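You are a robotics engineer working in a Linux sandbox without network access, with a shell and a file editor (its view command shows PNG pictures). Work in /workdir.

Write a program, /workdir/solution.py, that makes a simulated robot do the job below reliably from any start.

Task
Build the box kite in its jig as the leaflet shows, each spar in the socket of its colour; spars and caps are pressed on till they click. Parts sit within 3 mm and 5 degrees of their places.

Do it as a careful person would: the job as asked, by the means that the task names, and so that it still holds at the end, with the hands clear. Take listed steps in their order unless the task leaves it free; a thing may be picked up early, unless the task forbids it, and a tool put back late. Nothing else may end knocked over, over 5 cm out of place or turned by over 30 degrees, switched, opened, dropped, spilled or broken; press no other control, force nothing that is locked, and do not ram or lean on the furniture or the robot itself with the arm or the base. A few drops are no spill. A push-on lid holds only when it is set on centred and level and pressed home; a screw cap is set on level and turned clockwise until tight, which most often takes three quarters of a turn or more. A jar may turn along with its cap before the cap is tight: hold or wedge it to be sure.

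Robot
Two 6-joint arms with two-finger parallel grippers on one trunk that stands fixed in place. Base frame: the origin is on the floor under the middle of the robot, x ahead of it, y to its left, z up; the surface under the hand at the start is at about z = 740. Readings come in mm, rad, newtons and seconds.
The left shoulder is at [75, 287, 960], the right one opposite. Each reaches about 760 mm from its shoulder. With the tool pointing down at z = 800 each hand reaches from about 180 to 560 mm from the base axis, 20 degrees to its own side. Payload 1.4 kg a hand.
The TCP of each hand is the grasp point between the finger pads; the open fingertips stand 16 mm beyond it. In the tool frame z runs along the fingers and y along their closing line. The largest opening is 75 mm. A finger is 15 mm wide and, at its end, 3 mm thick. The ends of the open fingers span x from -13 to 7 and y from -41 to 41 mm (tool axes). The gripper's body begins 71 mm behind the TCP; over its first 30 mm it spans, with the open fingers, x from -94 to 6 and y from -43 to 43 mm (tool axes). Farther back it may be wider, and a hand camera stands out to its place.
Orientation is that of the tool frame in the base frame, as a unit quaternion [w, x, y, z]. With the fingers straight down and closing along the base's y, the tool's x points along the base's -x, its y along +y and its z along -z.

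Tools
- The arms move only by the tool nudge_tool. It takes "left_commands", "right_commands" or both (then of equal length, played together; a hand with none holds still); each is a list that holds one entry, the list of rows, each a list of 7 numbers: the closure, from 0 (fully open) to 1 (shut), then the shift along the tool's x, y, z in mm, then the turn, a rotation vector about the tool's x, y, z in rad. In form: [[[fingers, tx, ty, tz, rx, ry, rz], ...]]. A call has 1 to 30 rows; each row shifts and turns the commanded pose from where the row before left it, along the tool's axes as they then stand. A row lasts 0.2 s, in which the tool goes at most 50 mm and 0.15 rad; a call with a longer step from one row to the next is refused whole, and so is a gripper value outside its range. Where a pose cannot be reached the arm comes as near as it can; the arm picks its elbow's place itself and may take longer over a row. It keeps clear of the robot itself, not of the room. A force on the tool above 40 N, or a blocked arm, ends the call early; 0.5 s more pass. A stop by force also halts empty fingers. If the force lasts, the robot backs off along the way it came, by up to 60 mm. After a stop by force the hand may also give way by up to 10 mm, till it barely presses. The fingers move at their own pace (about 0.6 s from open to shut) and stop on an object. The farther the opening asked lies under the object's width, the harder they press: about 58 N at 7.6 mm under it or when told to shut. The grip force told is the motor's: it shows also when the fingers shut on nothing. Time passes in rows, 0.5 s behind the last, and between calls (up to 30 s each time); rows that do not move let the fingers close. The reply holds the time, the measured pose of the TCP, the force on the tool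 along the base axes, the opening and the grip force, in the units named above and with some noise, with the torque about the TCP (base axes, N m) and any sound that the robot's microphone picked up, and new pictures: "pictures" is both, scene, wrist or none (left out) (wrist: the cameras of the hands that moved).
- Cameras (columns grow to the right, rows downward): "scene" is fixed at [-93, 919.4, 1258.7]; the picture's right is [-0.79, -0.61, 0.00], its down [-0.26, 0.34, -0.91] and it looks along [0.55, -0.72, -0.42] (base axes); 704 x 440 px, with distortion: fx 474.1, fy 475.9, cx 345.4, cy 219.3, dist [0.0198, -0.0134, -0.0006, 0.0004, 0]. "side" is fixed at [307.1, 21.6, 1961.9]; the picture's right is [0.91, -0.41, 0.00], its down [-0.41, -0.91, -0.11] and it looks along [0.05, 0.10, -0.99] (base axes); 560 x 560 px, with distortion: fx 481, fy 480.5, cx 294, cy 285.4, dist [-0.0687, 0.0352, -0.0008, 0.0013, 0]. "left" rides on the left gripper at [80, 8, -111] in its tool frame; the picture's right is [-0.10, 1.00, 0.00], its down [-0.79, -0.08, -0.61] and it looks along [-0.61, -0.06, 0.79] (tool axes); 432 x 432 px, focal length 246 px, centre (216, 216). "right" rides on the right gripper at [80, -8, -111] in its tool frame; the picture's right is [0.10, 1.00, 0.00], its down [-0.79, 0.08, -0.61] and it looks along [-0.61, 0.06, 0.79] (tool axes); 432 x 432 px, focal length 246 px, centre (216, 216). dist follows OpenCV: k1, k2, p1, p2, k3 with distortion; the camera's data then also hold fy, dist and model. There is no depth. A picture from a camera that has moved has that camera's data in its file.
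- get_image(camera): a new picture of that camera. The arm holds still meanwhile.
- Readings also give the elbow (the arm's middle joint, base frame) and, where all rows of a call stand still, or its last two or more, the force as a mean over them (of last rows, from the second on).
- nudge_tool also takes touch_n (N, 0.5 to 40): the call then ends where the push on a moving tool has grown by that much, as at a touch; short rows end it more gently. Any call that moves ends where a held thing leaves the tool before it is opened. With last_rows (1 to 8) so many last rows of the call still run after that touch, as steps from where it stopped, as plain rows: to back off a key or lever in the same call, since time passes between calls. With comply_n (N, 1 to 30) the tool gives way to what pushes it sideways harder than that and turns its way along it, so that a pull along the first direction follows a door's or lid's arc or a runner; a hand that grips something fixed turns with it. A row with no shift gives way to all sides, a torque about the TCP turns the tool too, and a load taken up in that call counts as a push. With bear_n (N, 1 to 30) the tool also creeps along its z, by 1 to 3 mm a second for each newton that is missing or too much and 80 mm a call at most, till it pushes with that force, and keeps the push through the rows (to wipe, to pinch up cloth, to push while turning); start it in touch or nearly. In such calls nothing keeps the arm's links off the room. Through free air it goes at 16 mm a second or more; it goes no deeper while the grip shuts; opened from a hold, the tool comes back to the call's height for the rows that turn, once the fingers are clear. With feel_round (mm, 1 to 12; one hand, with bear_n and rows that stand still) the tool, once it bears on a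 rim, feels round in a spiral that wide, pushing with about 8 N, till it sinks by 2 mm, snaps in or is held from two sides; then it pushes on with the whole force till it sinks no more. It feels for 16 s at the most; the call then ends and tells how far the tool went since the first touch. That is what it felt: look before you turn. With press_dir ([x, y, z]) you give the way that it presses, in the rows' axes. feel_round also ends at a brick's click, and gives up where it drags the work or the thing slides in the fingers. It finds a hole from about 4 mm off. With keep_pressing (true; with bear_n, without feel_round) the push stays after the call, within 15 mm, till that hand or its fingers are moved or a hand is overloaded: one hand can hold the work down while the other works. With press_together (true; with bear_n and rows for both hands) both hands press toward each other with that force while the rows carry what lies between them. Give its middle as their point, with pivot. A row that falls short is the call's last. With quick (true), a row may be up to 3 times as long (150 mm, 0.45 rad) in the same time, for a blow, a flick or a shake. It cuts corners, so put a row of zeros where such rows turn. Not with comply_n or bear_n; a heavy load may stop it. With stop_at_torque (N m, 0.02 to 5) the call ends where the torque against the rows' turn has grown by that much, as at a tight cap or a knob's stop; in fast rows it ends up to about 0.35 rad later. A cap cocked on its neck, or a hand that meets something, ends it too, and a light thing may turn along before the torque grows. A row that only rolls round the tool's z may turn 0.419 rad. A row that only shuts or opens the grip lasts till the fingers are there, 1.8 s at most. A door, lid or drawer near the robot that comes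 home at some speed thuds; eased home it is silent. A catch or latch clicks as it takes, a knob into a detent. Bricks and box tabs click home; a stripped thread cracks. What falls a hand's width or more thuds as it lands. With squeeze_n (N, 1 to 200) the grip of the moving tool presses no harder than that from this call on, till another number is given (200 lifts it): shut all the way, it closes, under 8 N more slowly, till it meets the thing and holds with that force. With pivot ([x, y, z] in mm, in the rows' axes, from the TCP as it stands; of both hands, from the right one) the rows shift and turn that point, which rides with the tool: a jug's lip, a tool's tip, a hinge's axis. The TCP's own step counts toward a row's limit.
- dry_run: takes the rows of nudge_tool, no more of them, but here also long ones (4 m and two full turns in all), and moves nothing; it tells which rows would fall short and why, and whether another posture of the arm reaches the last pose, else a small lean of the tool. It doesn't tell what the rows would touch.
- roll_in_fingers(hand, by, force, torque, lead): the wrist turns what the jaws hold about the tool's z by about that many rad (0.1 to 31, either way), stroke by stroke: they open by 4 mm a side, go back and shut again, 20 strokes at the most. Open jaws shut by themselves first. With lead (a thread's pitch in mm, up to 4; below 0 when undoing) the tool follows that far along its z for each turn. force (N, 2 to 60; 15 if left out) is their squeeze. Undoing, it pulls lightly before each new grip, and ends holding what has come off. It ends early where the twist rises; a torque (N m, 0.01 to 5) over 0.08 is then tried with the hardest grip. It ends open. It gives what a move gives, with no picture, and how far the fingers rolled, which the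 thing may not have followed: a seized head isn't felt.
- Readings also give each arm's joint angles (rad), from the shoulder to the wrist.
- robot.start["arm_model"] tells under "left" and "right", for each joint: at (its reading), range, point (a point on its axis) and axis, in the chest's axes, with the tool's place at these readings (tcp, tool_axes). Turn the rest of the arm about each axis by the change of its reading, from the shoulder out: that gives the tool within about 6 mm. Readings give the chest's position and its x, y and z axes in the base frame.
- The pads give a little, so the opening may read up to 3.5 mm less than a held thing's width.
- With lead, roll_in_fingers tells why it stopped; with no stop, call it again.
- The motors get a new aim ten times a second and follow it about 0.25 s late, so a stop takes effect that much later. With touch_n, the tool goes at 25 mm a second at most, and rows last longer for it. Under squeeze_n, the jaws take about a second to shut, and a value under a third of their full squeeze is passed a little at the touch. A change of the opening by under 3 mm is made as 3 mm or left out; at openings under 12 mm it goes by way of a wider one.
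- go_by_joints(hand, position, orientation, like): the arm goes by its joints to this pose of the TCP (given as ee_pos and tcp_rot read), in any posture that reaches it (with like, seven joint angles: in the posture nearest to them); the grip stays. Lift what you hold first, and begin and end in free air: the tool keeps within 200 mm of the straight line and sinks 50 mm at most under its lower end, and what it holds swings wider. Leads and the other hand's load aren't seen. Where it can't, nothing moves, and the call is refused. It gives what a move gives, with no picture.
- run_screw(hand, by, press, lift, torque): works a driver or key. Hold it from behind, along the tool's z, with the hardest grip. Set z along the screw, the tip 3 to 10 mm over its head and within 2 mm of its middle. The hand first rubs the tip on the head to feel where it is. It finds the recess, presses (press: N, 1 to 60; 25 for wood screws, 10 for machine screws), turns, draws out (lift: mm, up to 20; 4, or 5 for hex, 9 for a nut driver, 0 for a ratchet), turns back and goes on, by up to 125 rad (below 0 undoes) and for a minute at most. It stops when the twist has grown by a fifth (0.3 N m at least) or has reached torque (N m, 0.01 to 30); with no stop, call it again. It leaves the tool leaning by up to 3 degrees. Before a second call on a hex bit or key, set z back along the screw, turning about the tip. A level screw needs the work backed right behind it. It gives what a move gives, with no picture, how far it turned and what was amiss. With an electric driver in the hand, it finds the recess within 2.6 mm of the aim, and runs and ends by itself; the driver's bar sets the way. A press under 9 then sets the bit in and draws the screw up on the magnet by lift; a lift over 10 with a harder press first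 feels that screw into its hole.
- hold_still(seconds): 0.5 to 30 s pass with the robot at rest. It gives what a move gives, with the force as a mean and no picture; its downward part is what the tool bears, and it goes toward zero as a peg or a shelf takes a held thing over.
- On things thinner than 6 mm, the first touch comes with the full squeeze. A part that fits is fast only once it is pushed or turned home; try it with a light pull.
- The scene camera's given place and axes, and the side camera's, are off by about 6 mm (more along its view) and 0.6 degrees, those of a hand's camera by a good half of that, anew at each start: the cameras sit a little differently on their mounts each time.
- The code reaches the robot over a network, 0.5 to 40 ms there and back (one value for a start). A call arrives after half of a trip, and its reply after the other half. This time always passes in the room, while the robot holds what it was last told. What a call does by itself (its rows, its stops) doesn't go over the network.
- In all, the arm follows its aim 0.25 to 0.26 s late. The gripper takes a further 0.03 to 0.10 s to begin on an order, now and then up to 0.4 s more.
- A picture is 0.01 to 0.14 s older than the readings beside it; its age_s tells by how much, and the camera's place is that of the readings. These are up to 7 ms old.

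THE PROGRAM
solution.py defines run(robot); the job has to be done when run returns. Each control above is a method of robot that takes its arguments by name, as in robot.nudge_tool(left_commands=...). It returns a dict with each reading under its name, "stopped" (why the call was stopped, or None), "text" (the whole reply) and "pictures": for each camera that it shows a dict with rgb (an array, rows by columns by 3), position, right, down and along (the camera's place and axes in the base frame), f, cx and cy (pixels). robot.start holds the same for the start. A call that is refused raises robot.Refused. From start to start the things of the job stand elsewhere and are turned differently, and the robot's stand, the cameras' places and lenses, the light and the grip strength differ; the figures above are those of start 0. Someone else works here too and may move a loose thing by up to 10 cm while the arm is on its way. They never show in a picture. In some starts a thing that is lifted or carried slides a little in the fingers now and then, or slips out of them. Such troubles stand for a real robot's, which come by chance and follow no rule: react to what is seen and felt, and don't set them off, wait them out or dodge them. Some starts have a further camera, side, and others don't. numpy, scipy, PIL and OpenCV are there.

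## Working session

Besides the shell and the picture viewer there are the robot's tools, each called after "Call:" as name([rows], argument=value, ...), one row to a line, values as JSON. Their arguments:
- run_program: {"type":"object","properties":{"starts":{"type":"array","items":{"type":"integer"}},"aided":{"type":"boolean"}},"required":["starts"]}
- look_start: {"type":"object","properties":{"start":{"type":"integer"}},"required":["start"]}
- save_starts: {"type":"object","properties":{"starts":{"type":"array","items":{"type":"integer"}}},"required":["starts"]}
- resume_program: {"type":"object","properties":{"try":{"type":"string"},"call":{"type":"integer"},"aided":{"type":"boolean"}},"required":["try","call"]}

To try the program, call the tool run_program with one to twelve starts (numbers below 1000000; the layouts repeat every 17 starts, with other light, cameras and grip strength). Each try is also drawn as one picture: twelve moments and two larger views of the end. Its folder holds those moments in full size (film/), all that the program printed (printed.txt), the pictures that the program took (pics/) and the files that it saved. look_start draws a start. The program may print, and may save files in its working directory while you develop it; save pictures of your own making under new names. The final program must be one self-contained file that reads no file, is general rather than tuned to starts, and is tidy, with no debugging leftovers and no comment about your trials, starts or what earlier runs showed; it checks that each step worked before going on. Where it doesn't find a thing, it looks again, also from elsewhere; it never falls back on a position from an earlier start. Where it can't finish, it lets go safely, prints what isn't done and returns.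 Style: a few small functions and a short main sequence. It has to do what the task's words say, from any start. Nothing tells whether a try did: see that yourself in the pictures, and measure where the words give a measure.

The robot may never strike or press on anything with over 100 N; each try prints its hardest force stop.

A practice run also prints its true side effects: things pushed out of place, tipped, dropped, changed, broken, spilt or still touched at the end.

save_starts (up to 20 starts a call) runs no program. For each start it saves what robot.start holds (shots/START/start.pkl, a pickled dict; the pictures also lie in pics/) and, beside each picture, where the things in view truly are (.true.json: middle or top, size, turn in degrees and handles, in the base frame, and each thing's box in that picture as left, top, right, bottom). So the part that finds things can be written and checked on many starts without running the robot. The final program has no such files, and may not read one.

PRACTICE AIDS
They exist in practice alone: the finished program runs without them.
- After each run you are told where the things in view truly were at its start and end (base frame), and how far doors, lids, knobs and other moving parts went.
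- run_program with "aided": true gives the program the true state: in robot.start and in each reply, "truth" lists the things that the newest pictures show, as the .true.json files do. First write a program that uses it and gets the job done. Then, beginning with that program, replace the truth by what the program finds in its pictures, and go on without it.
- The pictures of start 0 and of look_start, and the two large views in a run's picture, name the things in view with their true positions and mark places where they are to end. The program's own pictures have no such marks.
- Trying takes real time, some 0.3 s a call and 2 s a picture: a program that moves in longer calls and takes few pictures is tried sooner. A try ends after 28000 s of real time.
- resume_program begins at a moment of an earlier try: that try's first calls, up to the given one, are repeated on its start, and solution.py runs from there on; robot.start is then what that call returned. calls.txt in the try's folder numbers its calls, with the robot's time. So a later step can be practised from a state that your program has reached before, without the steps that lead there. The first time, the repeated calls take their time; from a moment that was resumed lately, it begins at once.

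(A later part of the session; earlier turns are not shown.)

View /workdir/pics/c1.png

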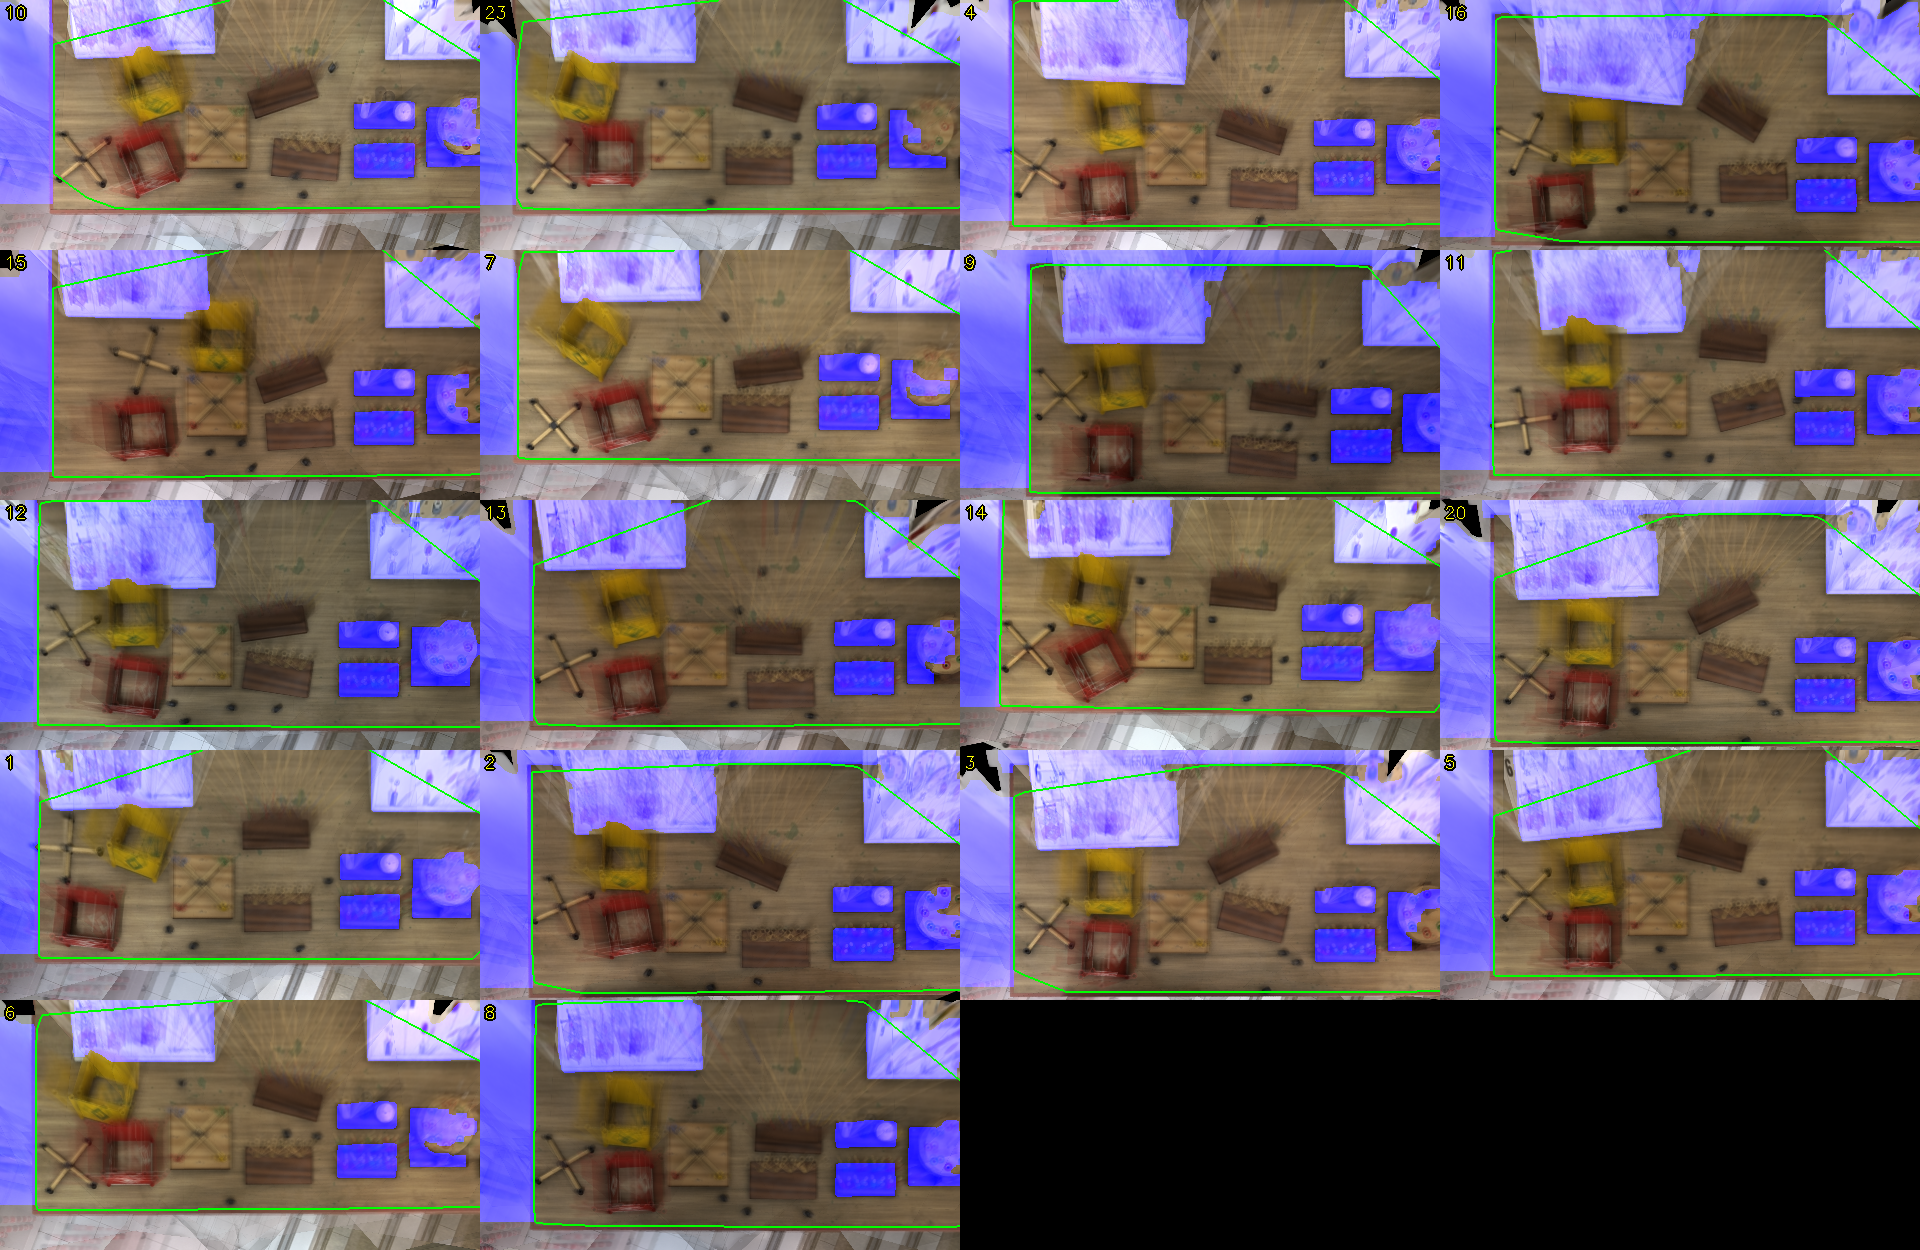

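```bash
cd /workdir; wc -l src/*.py; cat src/00* src/10* src/20* src/30* 2>/dev/null
```

```text
  129 src/10_poses.py
  106 src/20_solids.py
  101 src/30_shapes.py
  139 src/40_seeing.py
   87 src/45_search.py
  142 src/50_arm.py
  152 src/60_bench.py
   95 src/65_calibrate.py
   98 src/70_find.py
  133 src/75_planning.py
  154 src/80_handling.py
  121 src/90_main.py
 1457 total
"""Builds the box kite in its jig.

The arms first learn their own errors by looking at the jig.  Every part is then
found in the hand cameras' pictures, fetched, lined up under the eye of the other
hand, put on and checked.  Lengths are in mm and angles in rad.
"""
import collections
import copy
import itertools

import cv2
import numpy as np
from numpy.linalg import inv, norm
from scipy import ndimage
from scipy.optimize import least_squares
from scipy.spatial import ConvexHull
from scipy.spatial.transform import Rotation


class Trouble(Exception):
    """A step did not work out."""


class NoWay(Trouble):
    """No free way was found, and nothing has moved."""


# ---------------------------------------------------------------- poses

def shift(x=0.0, y=0.0, z=0.0):
    """Poses (4 x 4) that shift; arrays give stacks of poses."""
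    steps = np.stack(np.broadcast_arrays(x, y, z), -1)
    poses = np.tile(np.eye(4), steps.shape[:-1] + (1, 1))
    poses[..., :3, 3] = steps
    return poses


def turn(axis, angle):
    """Poses that turn about the axis 'x', 'y' or 'z'."""
    i, j = {'x': (1, 2), 'y': (2, 0), 'z': (0, 1)}[axis]
    poses = np.tile(np.eye(4), np.shape(angle) + (1, 1))
    poses[..., i, i] = poses[..., j, j] = np.cos(angle)
    poses[..., j, i], poses[..., i, j] = np.sin(angle), -np.sin(angle)
    return poses


def from_step(step):
    """The pose for a shift and a rotation vector."""
    pose = shift(*step[:3])
    pose[:3, :3] = Rotation.from_rotvec(step[3:]).as_matrix()
    return pose


def as_step(pose):
    """The shift and rotation vector of a pose."""
    return np.concatenate([pose[..., :3, 3], Rotation.from_matrix(pose[..., :3, :3]).as_rotvec()], -1)


def apply(pose, points):
    """Points (n x 3) carried along by a pose or by each of a stack of poses."""
    return np.atleast_2d(points) @ pose[..., :3, :3].swapaxes(-1, -2) + pose[..., None, :3, 3]


def place(pose):
    return pose[..., :3, 3]


def unit(vectors):
    return vectors / np.maximum(norm(vectors, axis=-1, keepdims=True), 1e-9)


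def eased(a, b, count):
    """Steps from a to b that start and end gently."""
    return a + np.multiply.outer((1 - np.cos(np.linspace(0, np.pi, count + 1)[1:])) / 2, b - a)


def grid(*ranges):
    """Every combination of the ranges' values, as one flat array for each range."""
    return [values.ravel() for values in np.meshgrid(*ranges, indexing='ij')]


# ---------------------------------------------------------------- arm geometry

SIDES = {'left': 1, 'right': -1}
UPPER_ARM, FOREARM, WRIST, HAND = 264.0, (-60.0, 0.0, 245.0), 73.9, (44.1, 0.0, 166.4)
JOINT_AXES = np.array([[0, 0, 1], [0, 1, 0], [0, 1, 0], [0, 1, 0], [-1, 0, 0], [0, 0, -1.0]])
JOINT_LOW = np.array([-2.0, -1.53, 0.34, -1.53, -1.53, -2.05])
JOINT_HIGH = np.array([2.0, 2.05, 2.65, 1.53, 1.53, 2.05])
LINK_MASSES = {1: (1.47, (0, 0, 130)), 2: (0.98, (-54, 0, 122)), 3: (0.47, (-15, 0, 55)),
               4: (0.4, (0, 0, 35)), 5: (0.5, (10, 0, 80))}


def link_poses(base, joints):
    """The poses of an arm's six links and of its tool."""
    q = np.moveaxis(joints, -1, 0)
    steps = [base @ turn('z', q[0]), shift(20) @ turn('y', q[1]), shift(z=UPPER_ARM) @ turn('y', q[2]),
             shift(*FOREARM) @ turn('y', q[3]), shift(z=WRIST) @ turn('x', -q[4]), turn('z', -q[5]),
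             shift(*HAND)]
    return list(itertools.accumulate(steps, np.matmul))


def joints_for(base, tool):
    """The joint angles for tool poses, elbow up; a pose too far away leaves the elbow straight."""
    wrist = inv(base) @ tool @ inv(shift(*HAND))
    x, y, z = np.moveaxis(place(wrist), -1, 0)
    heading = np.arctan2(y, x)
    rest = turn('z', -heading) @ wrist
    pitch = np.arctan2(rest[..., 0, 2], rest[..., 2, 2]) % (2 * np.pi)
    out, up = np.hypot(x, y) - 20 - WRIST * np.sin(pitch), z - WRIST * np.cos(pitch)
    fore = norm(FOREARM)
    bend = np.arccos(np.clip((out**2 + up**2 - UPPER_ARM**2 - fore**2) / (2 * UPPER_ARM * fore), -1, 1))
    shoulder = np.arctan2(out, up) - np.arctan2(fore * np.sin(bend), UPPER_ARM + fore * np.cos(bend))
    elbow = bend - np.arctan2(FOREARM[0], FOREARM[2])
    return np.stack([heading, shoulder, elbow, pitch - shoulder - elbow,
                     np.arcsin(np.clip(rest[..., 1, 2], -1, 1)),
                     -np.arctan2(rest[..., 1, 0], rest[..., 1, 1])], -1)


def joint_torques(links, point, force):
    """What a force (N) at a point puts on each joint, in N m."""
    levers = [np.cross(link[..., :3, :3] @ axis, point - place(link)) for link, axis in zip(links, JOINT_AXES)]
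    return (np.stack(levers, -2) * np.asarray(force)[..., None, :]).sum(-1) / 1000


def weight_torques(joints):
    """What the arm's own weight puts on each joint."""
    links = link_poses(np.eye(4), joints)
    return sum(joint_torques(links, apply(links[k], middle)[..., 0, :], (0, 0, -9.81 * mass)) * (np.arange(6) <= k)
               for k, (mass, middle) in LINK_MASSES.items())
# ---------------------------------------------------------------- solids

class Solid:
    """A convex piece of a thing.  Its outline is sought in pictures only if it has a material."""

    def __init__(self, corners, material=None):
        self.corners, self.material = np.array(corners, float), material
        hull = ConvexHull(self.corners)
        self.faces = np.unique(hull.equations.round(5), axis=0)
        self.middle = self.corners.mean(0)
        self.radius = norm(self.corners - self.middle, axis=1).max()
        edges = []
        for i, k in np.ndindex(hull.neighbors.shape):
            j = hull.neighbors[i, k]
            if material and j > i and hull.equations[i, :3] @ hull.equations[j, :3] < 0.9999:
                a, b = self.corners[np.delete(hull.simplices[i], k)]
                count = max(1, int(norm(b - a) / 2.5))
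                edges += [(a + (b - a) * (n + 0.5) / count, unit(b - a), hull.equations[i, :3], hull.equations[j, :3])
                          for n in range(count)]
        self.edges = np.reshape(edges, (-1, 4, 3))

    def outline(self, eye):
        """The edge samples (point, direction, two face normals) that bound the solid as the eye sees it."""
        facing = np.einsum('nij,nj->ni', self.edges[:, 2:], eye - self.edges[:, 0]) > 0
        return self.edges[facing[:, 0] != facing[:, 1]]

    def distance(self, points):
        """How far points lie outside, at the least."""
        return (self.faces[:, :3] @ points.T + self.faces[:, 3:]).max(0)

    def hides(self, eye, points, grow):
        """Which points the solid, grown by so much, hides from the eye."""
        height = self.faces[:, :3] @ eye + self.faces[:, 3] - grow
        slope = (points - eye) @ self.faces[:, :3].T + 1e-12
        crossing = -height / slope
        return np.where(slope < 0, crossing, 0).max(1, initial=0) < np.where(slope > 0, crossing, 1).min(1, initial=1)


def lathe(profile, material=None, at=(0, 0)):
    """A solid turned about an upright axis, from (radius, z) pairs."""
    angles = np.linspace(0, 2 * np.pi, 20 if material else 10, endpoint=False)
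    return Solid([(at[0] + r * np.cos(a), at[1] + r * np.sin(a), z) for r, z in profile for a in angles], material)


def rod(radius, low, high, material=None, at=(0, 0)):
    return lathe([(radius, low), (radius, high)], material, at)


def block(x, y, z, material=None, yaw=0.0):
    """A box between pairs of bounds, turned about z."""
    return Solid(apply(turn('z', yaw), list(itertools.product(x, y, z))), material)


class Thing:
    """Solids that move together.  The pose is None while it isn't known."""

    def __init__(self, name, solids, pose=None):
        self.name, self.solids, self.pose = name, solids, pose
        corners = np.vstack([solid.corners for solid in solids])
        self.low, self.high = corners.min(0), corners.max(0)

    def at(self, pose):
        """A copy of the thing in another pose."""
        twin = copy.copy(self)
        twin.pose = pose
        return twin

    def distance(self, points, far):
        """How far points lie from the thing; only roughly where that is more than far."""
        back = inv(self.pose)
        local = back[:3, :3] @ points.T + back[:3, 3:]
        gaps = np.maximum(self.low[:, None] - local, local - self.high[:, None]).max(0)
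        near = gaps < far
        if near.any():
            gaps[near] = np.min([solid.distance(local.T[near]) for solid in self.solids], 0)
        return gaps

    def hides(self, eye, points, grow):
        back = inv(self.pose)
        eye, points = apply(back, eye)[0], apply(back, points)
        rays, hidden = unit(points - eye), np.zeros(len(points), bool)
        for solid in self.solids:
            way = solid.middle - eye
            near = way @ way - np.maximum(rays @ way, 0)**2 < (solid.radius + grow)**2
            if near.any():
                hidden[near] |= solid.hides(eye, points[near], grow)
        return hidden

    def outline(self, eye):
        """Points on the outline, the edge's direction and the outward direction at each, and their materials."""
        local_eye = apply(inv(self.pose), eye)[0]
        pieces = [solid.outline(local_eye) for solid in self.solids]
        materials = np.repeat([solid.material or '' for solid in self.solids], [len(piece) for piece in pieces])
        edges = np.concatenate(pieces) @ self.pose[:3, :3].T
        return edges[:, 0] + place(self.pose), edges[:, 1], edges[:, 2] + edges[:, 3], materials

    def probes(self):
        """Points inside the thing, each with its material and a weight, by which to recognise it."""
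        found = []
        for solid in self.solids:
            if solid.material not in (None, 'board'):
                length = np.ptp(solid.corners[:, 2])
                found += [(solid.middle + (0, 0, z * length), solid.material, 0.3 if solid.material == 'pale' else 1.0)
                          for z in ((-0.38, 0.38) if length > 40 else (0,))]
        total = sum(weight for _, _, weight in found)
        return [(point, material, weight / total) for point, material, weight in found]
# ---------------------------------------------------------------- the kit and the hands
# A part's origin is the middle of the end that goes on first, with z up as in the finished kite.
# The jig's origin lies between the mouths of the four sockets.

TABLE_Z, SOCKET_Z, SOCKET_DEPTH = 740.0, 770.0, 17.5
CORNERS = {'red': (-65, 65), 'blue': (65, 65), 'green': (65, -65), 'yellow': (-65, -65)}
HEIGHTS = {'spar': 257.0, 'cell': 75.0, 'tube': 60.0, 'cross': 16.0, 'cap': 21.0}
QUARTERS = np.arange(4) * np.pi / 2


def cross_bars(top):
    """The bars of a cross.  It is their lit top faces that stand out in pictures."""
    return [bar for yaw in QUARTERS + np.pi / 4 for bar in (block((9, 85), (-5, 5), (top - 0.1, top), 'pale', yaw),
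                                                           block((9, 85), (-4.8, 4.8), (top - 6, top - 0.2), None, yaw))]


def jig_solids():
    return ([rod(8.33, -14.5, 0, colour, at) for colour, at in CORNERS.items()] + cross_bars(-4)
            + [rod(10.45, -12, -1.8, 'black'), block((-90.1, 90.1), (-90.1, 90.1), (-14.7, -14.6), 'board'),
               block((-89, 89), (-89, 89), (-30, -15))])


def spar_solids(colour):
    return [lathe([(3, 0), (4.1, 1.5), (4.1, 18)], colour), rod(3.7, 10, 79, colour), rod(3.6, 79, 209, 'pale'),
            rod(3.7, 209, 253, colour), lathe([(3.6, 253), (3.6, 255), (2.5, 257)], 'pale')]


def cell_solids(colour):
    return ([rod(6.8, 0.5, 75, colour, at) for at in CORNERS.values()]
            + [block((64.3, 65.5), (-59, 59), (4, 73), colour, yaw) for yaw in QUARTERS])


def tube_solids(_):
    return [rod(6.8, 0.5, 60, 'pale')]


def cross_solids(_):
    return ([rod(8, 0.5, 15.5, 'black', at) for at in CORNERS.values()] + [rod(10.5, 3, 15.5, 'black')]
            + cross_bars(11))


def cap_solids(_):
    return [lathe([(7.55, 0), (7.55, 14.7), (6.5, 18.2), (3.8, 20.3), (1, 21)], 'black')]


def rack_solids():
    return [block((-40, 40), (-100, 100), (0, 8), 'dark'), block((-12, 12), (-90, 90), (8, 56), 'dark')]


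def board_solids():
    return [block((-83, 27), (-100, 100), (0, 8), 'dark')] + [rod(3.5, 8, 24, at=(0, y)) for y in (-66, -22, 22, 66)]


def finger_piece(sections):
    """Part of a finger from sections: z, back x, front x, how far the back recedes, thickness at the front."""
    return Solid([corner for z, back, front, recess, thick in sections
                  for corner in ((back, recess, z), (back, recess + 1.2, z), (front, 0, z), (front, thick, z))], 'black')


def limb(a, b, radius):
    """A rounded bar, and a row of balls (middle, radius) that fills it."""
    ways = unit(np.array([way for way in itertools.product((-1, 0, 1), repeat=3) if any(way)]))
    count = int(np.ceil(norm(np.subtract(b, a)) / max(radius, 4))) + 1
    return Solid(np.vstack([a + radius * ways, b + radius * ways])), np.c_[np.linspace(a, b, count), [radius] * count]


FINGER_SECTIONS = [(15.3, -5, 4.3, 0.1, 2.3), (13.3, -8.6, 7, 0.1, 2.3), (-12.7, -29.8, 7, 0.7, 6.9),
                   (-26.5, -43, 7, 1.9, 12.7), (-54.4, -70, 7, 2, 24.2), (-68, -90, 7, 4, 24.5)]
FINGER = Thing('finger', [finger_piece(FINGER_SECTIONS[a:b]) for a, b in ((0, 3), (2, 4), (3, 6))])
FINGER_BALLS = np.vstack([limb(*bar)[1] for bar in (
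    ((5, 1.5, 14), (5, 4, -12), 2), ((0, 1.5, 14), (-10, 3, -12), 2), ((-5, 1.5, 14), (-42, 1.5, -28), 2),
    ((-42, 3, -32), (-90, 4, -48), 4), ((2, 5, -14), (1, 19, -52), 6), ((-15, 5, -20), (-40, 10, -48), 6))])
PALM = Thing('palm', [block((-94, 8), (-60, 60), (-82, -65)), block((-80, -8), (-48, 48), (-125, -82))])
# link, the ends of a bar in the link's frame, its radius
LIMBS = [(1, (0, 0, 0), (0, 0, 264), 45), (2, (0, 0, 0), (-60, 0, 60), 45), (2, (-60, 0, 60), (-60, 0, 245), 38),
         (3, (0, 0, 0), (0, 0, 74), 36), (3, (-30, 0, 74), (-62, 0, 74), 36), (5, (0, 0, 10), (0, 0, 75), 34),
         (6, (-20, 0, -120), (75, 0, -120), 12), (6, (84, -8, -117), (84, 8, -117), 16)]
PALM_BALLS = np.vstack([limb((x, -39, -68), (x, 39, -68), 15)[1] for x in np.linspace(-82, -5, 5)])
SHELF = Thing('shelf', [block((-120, 170), (-435, 435), (805, 870)), rod(50, 870, 1700, at=(-70, 0))], np.eye(4))
SHOULDERS = Thing('shoulders', [rod(70, 870, 1100, at=(60, y)) for y in (-300, 300)], np.eye(4))
TABLE = Thing('table', [block((210, 1000), (-1500, 1000), (700, TABLE_Z - 2))], np.eye(4))
KINDS = {'spar': spar_solids, 'cell': cell_solids, 'tube': tube_solids, 'cross': cross_solids, 'cap': cap_solids}


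class Part(Thing):
    """A loose part of the kite.  Its `seat` is its pose in the jig's frame, once it is built in."""

    def __init__(self, kind, colour=None):
        super().__init__(colour + ' ' + kind if colour else kind, KINDS[kind](colour))
        self.kind, self.colour, self.height = kind, colour, HEIGHTS[kind]
        self.seat, self.clicked, self.last_seen, self.searches = None, False, None, 0
        points = np.concatenate([solid.edges[:, 0] for solid in self.solids])
        self.skin = points[np.unique((points / 8).round(), axis=0, return_index=True)[1]]

    @property
    def middle(self):
        return place(self.pose @ shift(z=self.height / 2))

    def lose(self):
        if self.pose is not None:
            self.last_seen, self.searches, self.pose, self.seat = self.middle, 0, None, None
```

```bash
cd /workdir; cat src/40* src/45*
```

```text
# ---------------------------------------------------------------- seeing

# log(R/G), log(G/B) and log brightness against the table's: the mean and the spread of each
MATERIALS = {
    'red': ((1.15, 0.1, -0.4), (0.38, 0.25, 1.5)), 'yellow': ((0.2, 1.4, 0.0), (0.12, 0.42, 1.2)),
    'green': ((-0.6, 0.55, -0.4), (0.28, 0.22, 1.2)), 'blue': ((-0.38, -0.58, -0.35), (0.25, 0.3, 1.2)),
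    'black': ((0.02, 0.03, -0.9), (0.1, 0.13, 0.55)), 'pale': ((0.165, 0.43, 0.27), (0.06, 0.09, 0.33)),
    'board': ((0.21, 0.42, 0.1), (0.06, 0.1, 0.35)), 'table': ((0.135, 0.29, -0.1), (0.06, 0.09, 0.6)),
    'dark': ((0.3, 0.23, -0.35), (0.08, 0.1, 0.45)), 'paper': ((0.02, 0.05, 0.6), (0.06, 0.08, 0.45))}


def likeness(tones, material):
    """How much tones look like a material, from 0 to 1."""
    mean, spread = MATERIALS[material]
    return np.exp(-0.5 * (((tones - np.float32(mean)) / np.float32(spread))**2).sum(-1))


def sample(image, pixels, how=cv2.INTER_LINEAR):
    return cv2.remap(image, pixels.astype(np.float32), None, how)


class View:
    """A hand camera's picture, with how the arms and the things stood when it was taken."""

    def __init__(self, arm, picture, arms):
        self.arm, self.rgb = arm, picture['rgb']
        self.focal, self.centre = picture['f'], np.array([picture['cx'], picture['cy']]) - 0.5
        self.stances = {each: (each.reading, each.play, each.gap) for each in arms}
        self.lab = cv2.cvtColor(self.rgb.astype(np.float32) / 255, cv2.COLOR_RGB2Lab)
        self.refresh()

    def refresh(self):
        """Works out again all that depends on the arms' calibration."""
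        joints = {arm: arm.true_joints(reading, play) for arm, (reading, play, _) in self.stances.items()}
        self.robot = [piece for arm in joints for piece in arm.body(joints[arm], self.stances[arm][2], arm is self.arm)]
        self.tool = link_poses(self.arm.base, joints[self.arm])[-1]
        self.camera = self.tool @ self.arm.mount
        red, green, blue = np.moveaxis(np.log(self.rgb / self.arm.cast + 6, dtype=np.float32), -1, 0)
        self.tones = np.stack([red - green, green - blue, (red + green + blue) / 3], -1)
        mean, spread = MATERIALS['table']
        wood = (abs(self.tones[..., :2] - mean[:2]) < spread[:2]).all(-1) & (self.tones[..., 2] > 3.7)
        self.tones[..., 2] -= np.percentile(self.tones[..., 2][wood], 60) if wood.sum() > 2000 else 4.8

    def project(self, points):
        local = apply(inv(self.camera), points)
        return local[:, :2] / np.maximum(local[:, 2:], 1e-3) * self.focal + self.centre

    def sees(self, points, things):
        """Which points are in the picture and hidden neither by the robot nor by these things."""
        pixels = self.project(points)
        seen = ((pixels > 3) & (pixels < np.array(self.rgb.shape[1::-1]) - 4)).all(1)
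        for thing, grow in [(piece, 1.5) for piece in self.robot] + [(thing, 0.4) for thing in things]:
            seen[seen] = ~thing.hides(place(self.camera), points[seen], grow)
        return seen

    def past(self, things):
        """A picture that is 1 where the camera looks past the robot and these things, and else 0."""
        rows, columns = self.rgb.shape[:2]
        down, right = grid(np.arange(3.5, rows, 8), np.arange(3.5, columns, 8))
        ends = apply(self.camera, 900 * np.c_[(np.c_[right, down] - self.centre) / self.focal, np.ones(len(down))])
        hidden = np.any([piece.hides(place(self.camera), ends, 5) for piece in self.robot + things], 0)
        return cv2.resize(np.float32(~hidden).reshape(rows // 8, -1), (columns, rows))

    def edges(self, thing, others, reach, slide):
        """Looks across the thing's visible outline, slid by some pixels, for edges of its colours.

        Gives the points, their outward directions in the picture, and rows of offsets with a score for each.
        """
        eye = place(self.camera)
        points, along, outward, materials = thing.outline(eye)
        seen = self.sees(points + 1.5 * unit(eye - points), others) & ~thing.hides(eye, points, -0.15)
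        points, along, outward, materials = points[seen], along[seen], outward[seen], materials[seen]
        steps = np.arange(-reach - 2, reach + 2.1, 0.5)
        if not len(points):
            return points, np.zeros((0, 2)), np.zeros((0, len(steps) - 8)), np.zeros((0, len(steps) - 8))
        pixels = self.project(points)
        lengthwise = unit(self.project(points + 0.1 * along) - pixels)
        across = lengthwise[:, ::-1] * (1, -1)
        across *= np.sign(((self.project(points + 0.1 * outward) - pixels) * across).sum(1))[:, None]
        lines = (pixels + slide)[:, None] + steps[:, None] * across[:, None]
        lab, tones = (sum(sample(image, lines + k * lengthwise[:, None], cv2.INTER_CUBIC) for k in (-1, 0, 1)) / 3
                      for image in (self.lab, self.tones))
        slope = norm((lab[:, 4:] + lab[:, 3:-1] - lab[:, 1:-3] - lab[:, :-4]) * (0.3, 0.5, 0.5), axis=2)
        before, here, after = slope[:, 1:-3], slope[:, 2:-2], slope[:, 3:-1]
        like = np.zeros(tones.shape[:2])
        for material in set(materials):
            like[materials == material] = likeness(tones[materials == material], material)
        inside, outside = np.maximum(like[:, :-8], like[:, 1:-7]), like[:, 8:]
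        scores = (here > before) * (here >= after) * np.clip((here - 1.5) / 6, 0, 1)
        scores *= 0.05 + 0.95 * np.sqrt(inside) * inside / (inside + outside + 0.02)
        offsets = steps[4:-4] + np.clip(0.25 * (before - after) / np.minimum(before - 2 * here + after, -1e-6), -1, 1)
        return points, across, offsets, scores

    def pull(self, points, across):
        """How many pixels along `across` each point's image goes for a millimetre along x, y and z."""
        local = apply(inv(self.camera), points)
        ways = np.c_[across, -(across * local[:, :2]).sum(1) / local[:, 2]] * self.focal / local[:, 2:]
        return ways @ self.camera[:3, :3].T


def fit(doubts, views, scene, reach=8.0, slack=0.7):
    """Moves things till their outlines lie on the edges in the views.

    A doubt is a thing, a frame, and how far the thing may be off along and round that frame's axes.  Each view
    may be off by `slack` pixels.  Each thing gets its `support`, the share of its outline that was found, `sighted`,
    the number of outline points in view, and its `doubt`, the covariance that is left in that frame.
    """
    starts = [thing.pose for thing, _, _ in doubts]
    scale = np.concatenate([spread for _, _, spread in doubts]
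                           + [(each, each, 0.2) for each in np.broadcast_to(slack, len(views))])
    first, state = 6 * len(doubts), np.zeros(len(scale))
    for span in [span for span in (reach, reach / 2, reach / 4) if span > 2] + [2.0]:
        rows = []
        for (i, (thing, frame, _)), (j, view) in itertools.product(enumerate(doubts), enumerate(views)):
            own = slice(first + 3 * j, first + 3 * j + 3)
            *slide, swell = state[own] * scale[own]
            points, across, offsets, scores = view.edges(thing, [t for t in scene if t is not thing], span, slide)
            pull = view.pull(points, across)
            effect = np.zeros((len(points), len(scale)))
            effect[:, 6 * i:6 * i + 3] = pull @ frame[:3, :3]
            effect[:, 6 * i + 3:6 * i + 6] = np.cross(points - place(frame), pull) @ frame[:3, :3]
            effect[:, own] = np.c_[across, np.ones(len(points))]
            rows.append((effect * scale, offsets - swell, scores, np.full(len(points), i),
                         np.full(len(points), 150 / (150 + len(points)))))
        effect, offsets, scores, owner, share = map(np.concatenate, zip(*rows))
        change = np.zeros(len(scale))
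        for width in np.geomspace(span / 2, max(span / 6, 0.6), 10):
            votes = scores * np.exp(-0.5 * ((offsets - (effect @ change)[:, None]) / width)**2)
            found = votes.sum(1) + 1e-9
            weighted = effect.T * share * found / (found + 0.3) / width**2
            information = weighted @ effect + np.eye(len(scale))
            change = np.linalg.solve(information, weighted @ ((votes * offsets).sum(1) / found) - state)
        state += change
        for i, (thing, frame, _) in enumerate(doubts):
            own = slice(6 * i, 6 * i + 6)
            thing.pose = frame @ from_step(state[own] * scale[own]) @ inv(frame) @ starts[i]
            thing.sighted = (owner == i).sum()
            thing.support = np.minimum(2.5 * found[owner == i], 1).sum() / (thing.sighted + 3)
            thing.doubt = (inv(information) * np.outer(scale, scale))[own, own]
# ---------------------------------------------------------------- searching the table

MAP_STEP = 3.0
MAP_X, MAP_Y = np.arange(190, 940, MAP_STEP), np.arange(-720, 720, MAP_STEP)


def read_map(values, points):
    return ndimage.map_coordinates(values, (points[..., :2] - (MAP_X[0], MAP_Y[0])).T / MAP_STEP, order=0, mode='nearest').T


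def depth_inside(region):
    return MAP_STEP * (ndimage.distance_transform_edt(region) - ndimage.distance_transform_edt(~region))


class Evidence:
    """Maps of where, at some height over the table, the views agree on a material.  Known things are left out."""

    def __init__(self, views, known=()):
        self.views, self.maps = views, {}
        self.pictures = {None: [view.past([SHELF, *known]) for view in views]}

    def layers(self, material, height):
        """For each view its likeness to the material, laid out on the map, and how well it sees each place."""
        if material not in self.pictures:
            self.pictures[material] = [likeness(view.tones, material) for view in self.views]
        for view, like, clear in zip(self.views, self.pictures[material], self.pictures[None]):
            plane = inv(view.camera)[:3] @ [[0, MAP_STEP, MAP_X[0]], [MAP_STEP, 0, MAP_Y[0]], [0, 0, height], [0, 0, 1]]
            lens = np.array([[view.focal, 0, view.centre[0]], [0, view.focal, view.centre[1]], [0, 0, 1]])
            depth = np.float32(plane[2, 0] * np.arange(len(MAP_Y)) + plane[2, 1] * np.arange(len(MAP_X))[:, None]
                               + plane[2, 2])
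            like, clear = (cv2.warpPerspective(image, lens @ plane, depth.shape[::-1],
                                               flags=cv2.INTER_LINEAR | cv2.WARP_INVERSE_MAP) for image in (like, clear))
            yield like, clear * (depth > 60) * 400 / np.maximum(depth, 200)

    def map(self, material, height, tolerance):
        key = material, 4 * round(height / 4), tolerance
        if key not in self.maps:
            likes, weights = map(np.array, zip(*self.layers(material, key[1])))
            mean = (likes * weights).sum(0) / (weights.sum(0) + 0.7)
            mean = cv2.GaussianBlur(mean, (0, 0), 0.7) - cv2.blur(mean, (19, 19))
            self.maps[key] = ndimage.maximum_filter(mean, 1 + 2 * int(tolerance / MAP_STEP))
        return self.maps[key]

    def guesses(self, thing, rests, count, tolerance=3.0):
        """The likeliest poses of a thing, each one of the resting poses shifted over the table."""
        scores = np.zeros((len(rests), len(MAP_X), len(MAP_Y)), np.float32)
        for score, rest in zip(scores, rests):
            for point, material, weight in thing.probes():
                x, y, z = apply(rest, point)[0]
                score += weight * cv2.warpAffine(self.map(material, z, tolerance),
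                                                 np.array([[1, 0, -y / MAP_STEP], [0, 1, -x / MAP_STEP]]),
                                                 score.shape[::-1], flags=cv2.INTER_NEAREST)
            score[:] = cv2.GaussianBlur(score, (0, 0), 1)
        best = scores.max(0)
        peaks = np.argwhere((best == ndimage.maximum_filter(best, 9)) & (best > 0.03))
        peaks = sorted(peaks, key=lambda peak: -best[tuple(peak)])[:count]
        return [shift(MAP_X[i], MAP_Y[j]) @ rests[scores[:, i, j].argmax()] for i, j in peaks]


class Tabletop:
    """Where the table is, with steep hills for the arms to keep clear of wherever it shows something unknown."""

    name, pose, SLOPE, TOP = 'tabletop', np.eye(4), 2.5, TABLE_Z + 270

    def __init__(self, views, known):
        likes, weights = map(np.array, zip(*Evidence(views, known).layers('table', TABLE_Z)))
        patches = ndimage.label(ndimage.binary_opening(((likes - 0.5) * weights).sum(0) > 0.2, np.ones((5, 5))))[0]
        bare = np.argwhere((patches > 0) & (np.bincount(patches.ravel())[patches] > 400))
        table = cv2.fillConvexPoly(np.zeros(patches.shape, np.uint8), cv2.convexHull(bare[:, ::-1]), 1) > 0
        strange = ndimage.uniform_filter(((0.35 - likes) * weights).sum(0), 3) > 0.1
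        strange[:bare[:, 0].min() + 5] = False                                    # the floor before the table
        for cell in [thing for thing in known if 'cell' in thing.name]:           # it tints the table round it
            spots = np.c_[np.argwhere(strange) * MAP_STEP + (MAP_X[0], MAP_Y[0]), [cell.middle[2]] * strange.sum()]
            strange[strange] = cell.distance(spots, 50) > 50
        strange = ndimage.binary_opening(ndimage.binary_fill_holes(strange), np.ones((11, 11)))
        self.heights, self.depths = TABLE_Z + 15 + self.SLOPE * depth_inside(strange), depth_inside(table)

    def inland(self, points):
        """How far points lie inside the table's edges."""
        return read_map(self.depths, points)

    def distance(self, points, far):
        over = points[:, 2] - read_map(self.heights, points)
        return np.maximum(over / np.hypot(1, self.SLOPE), points[:, 2] - self.TOP)

    def hides(self, eye, points, grow):
        return np.zeros(len(points), bool)
```

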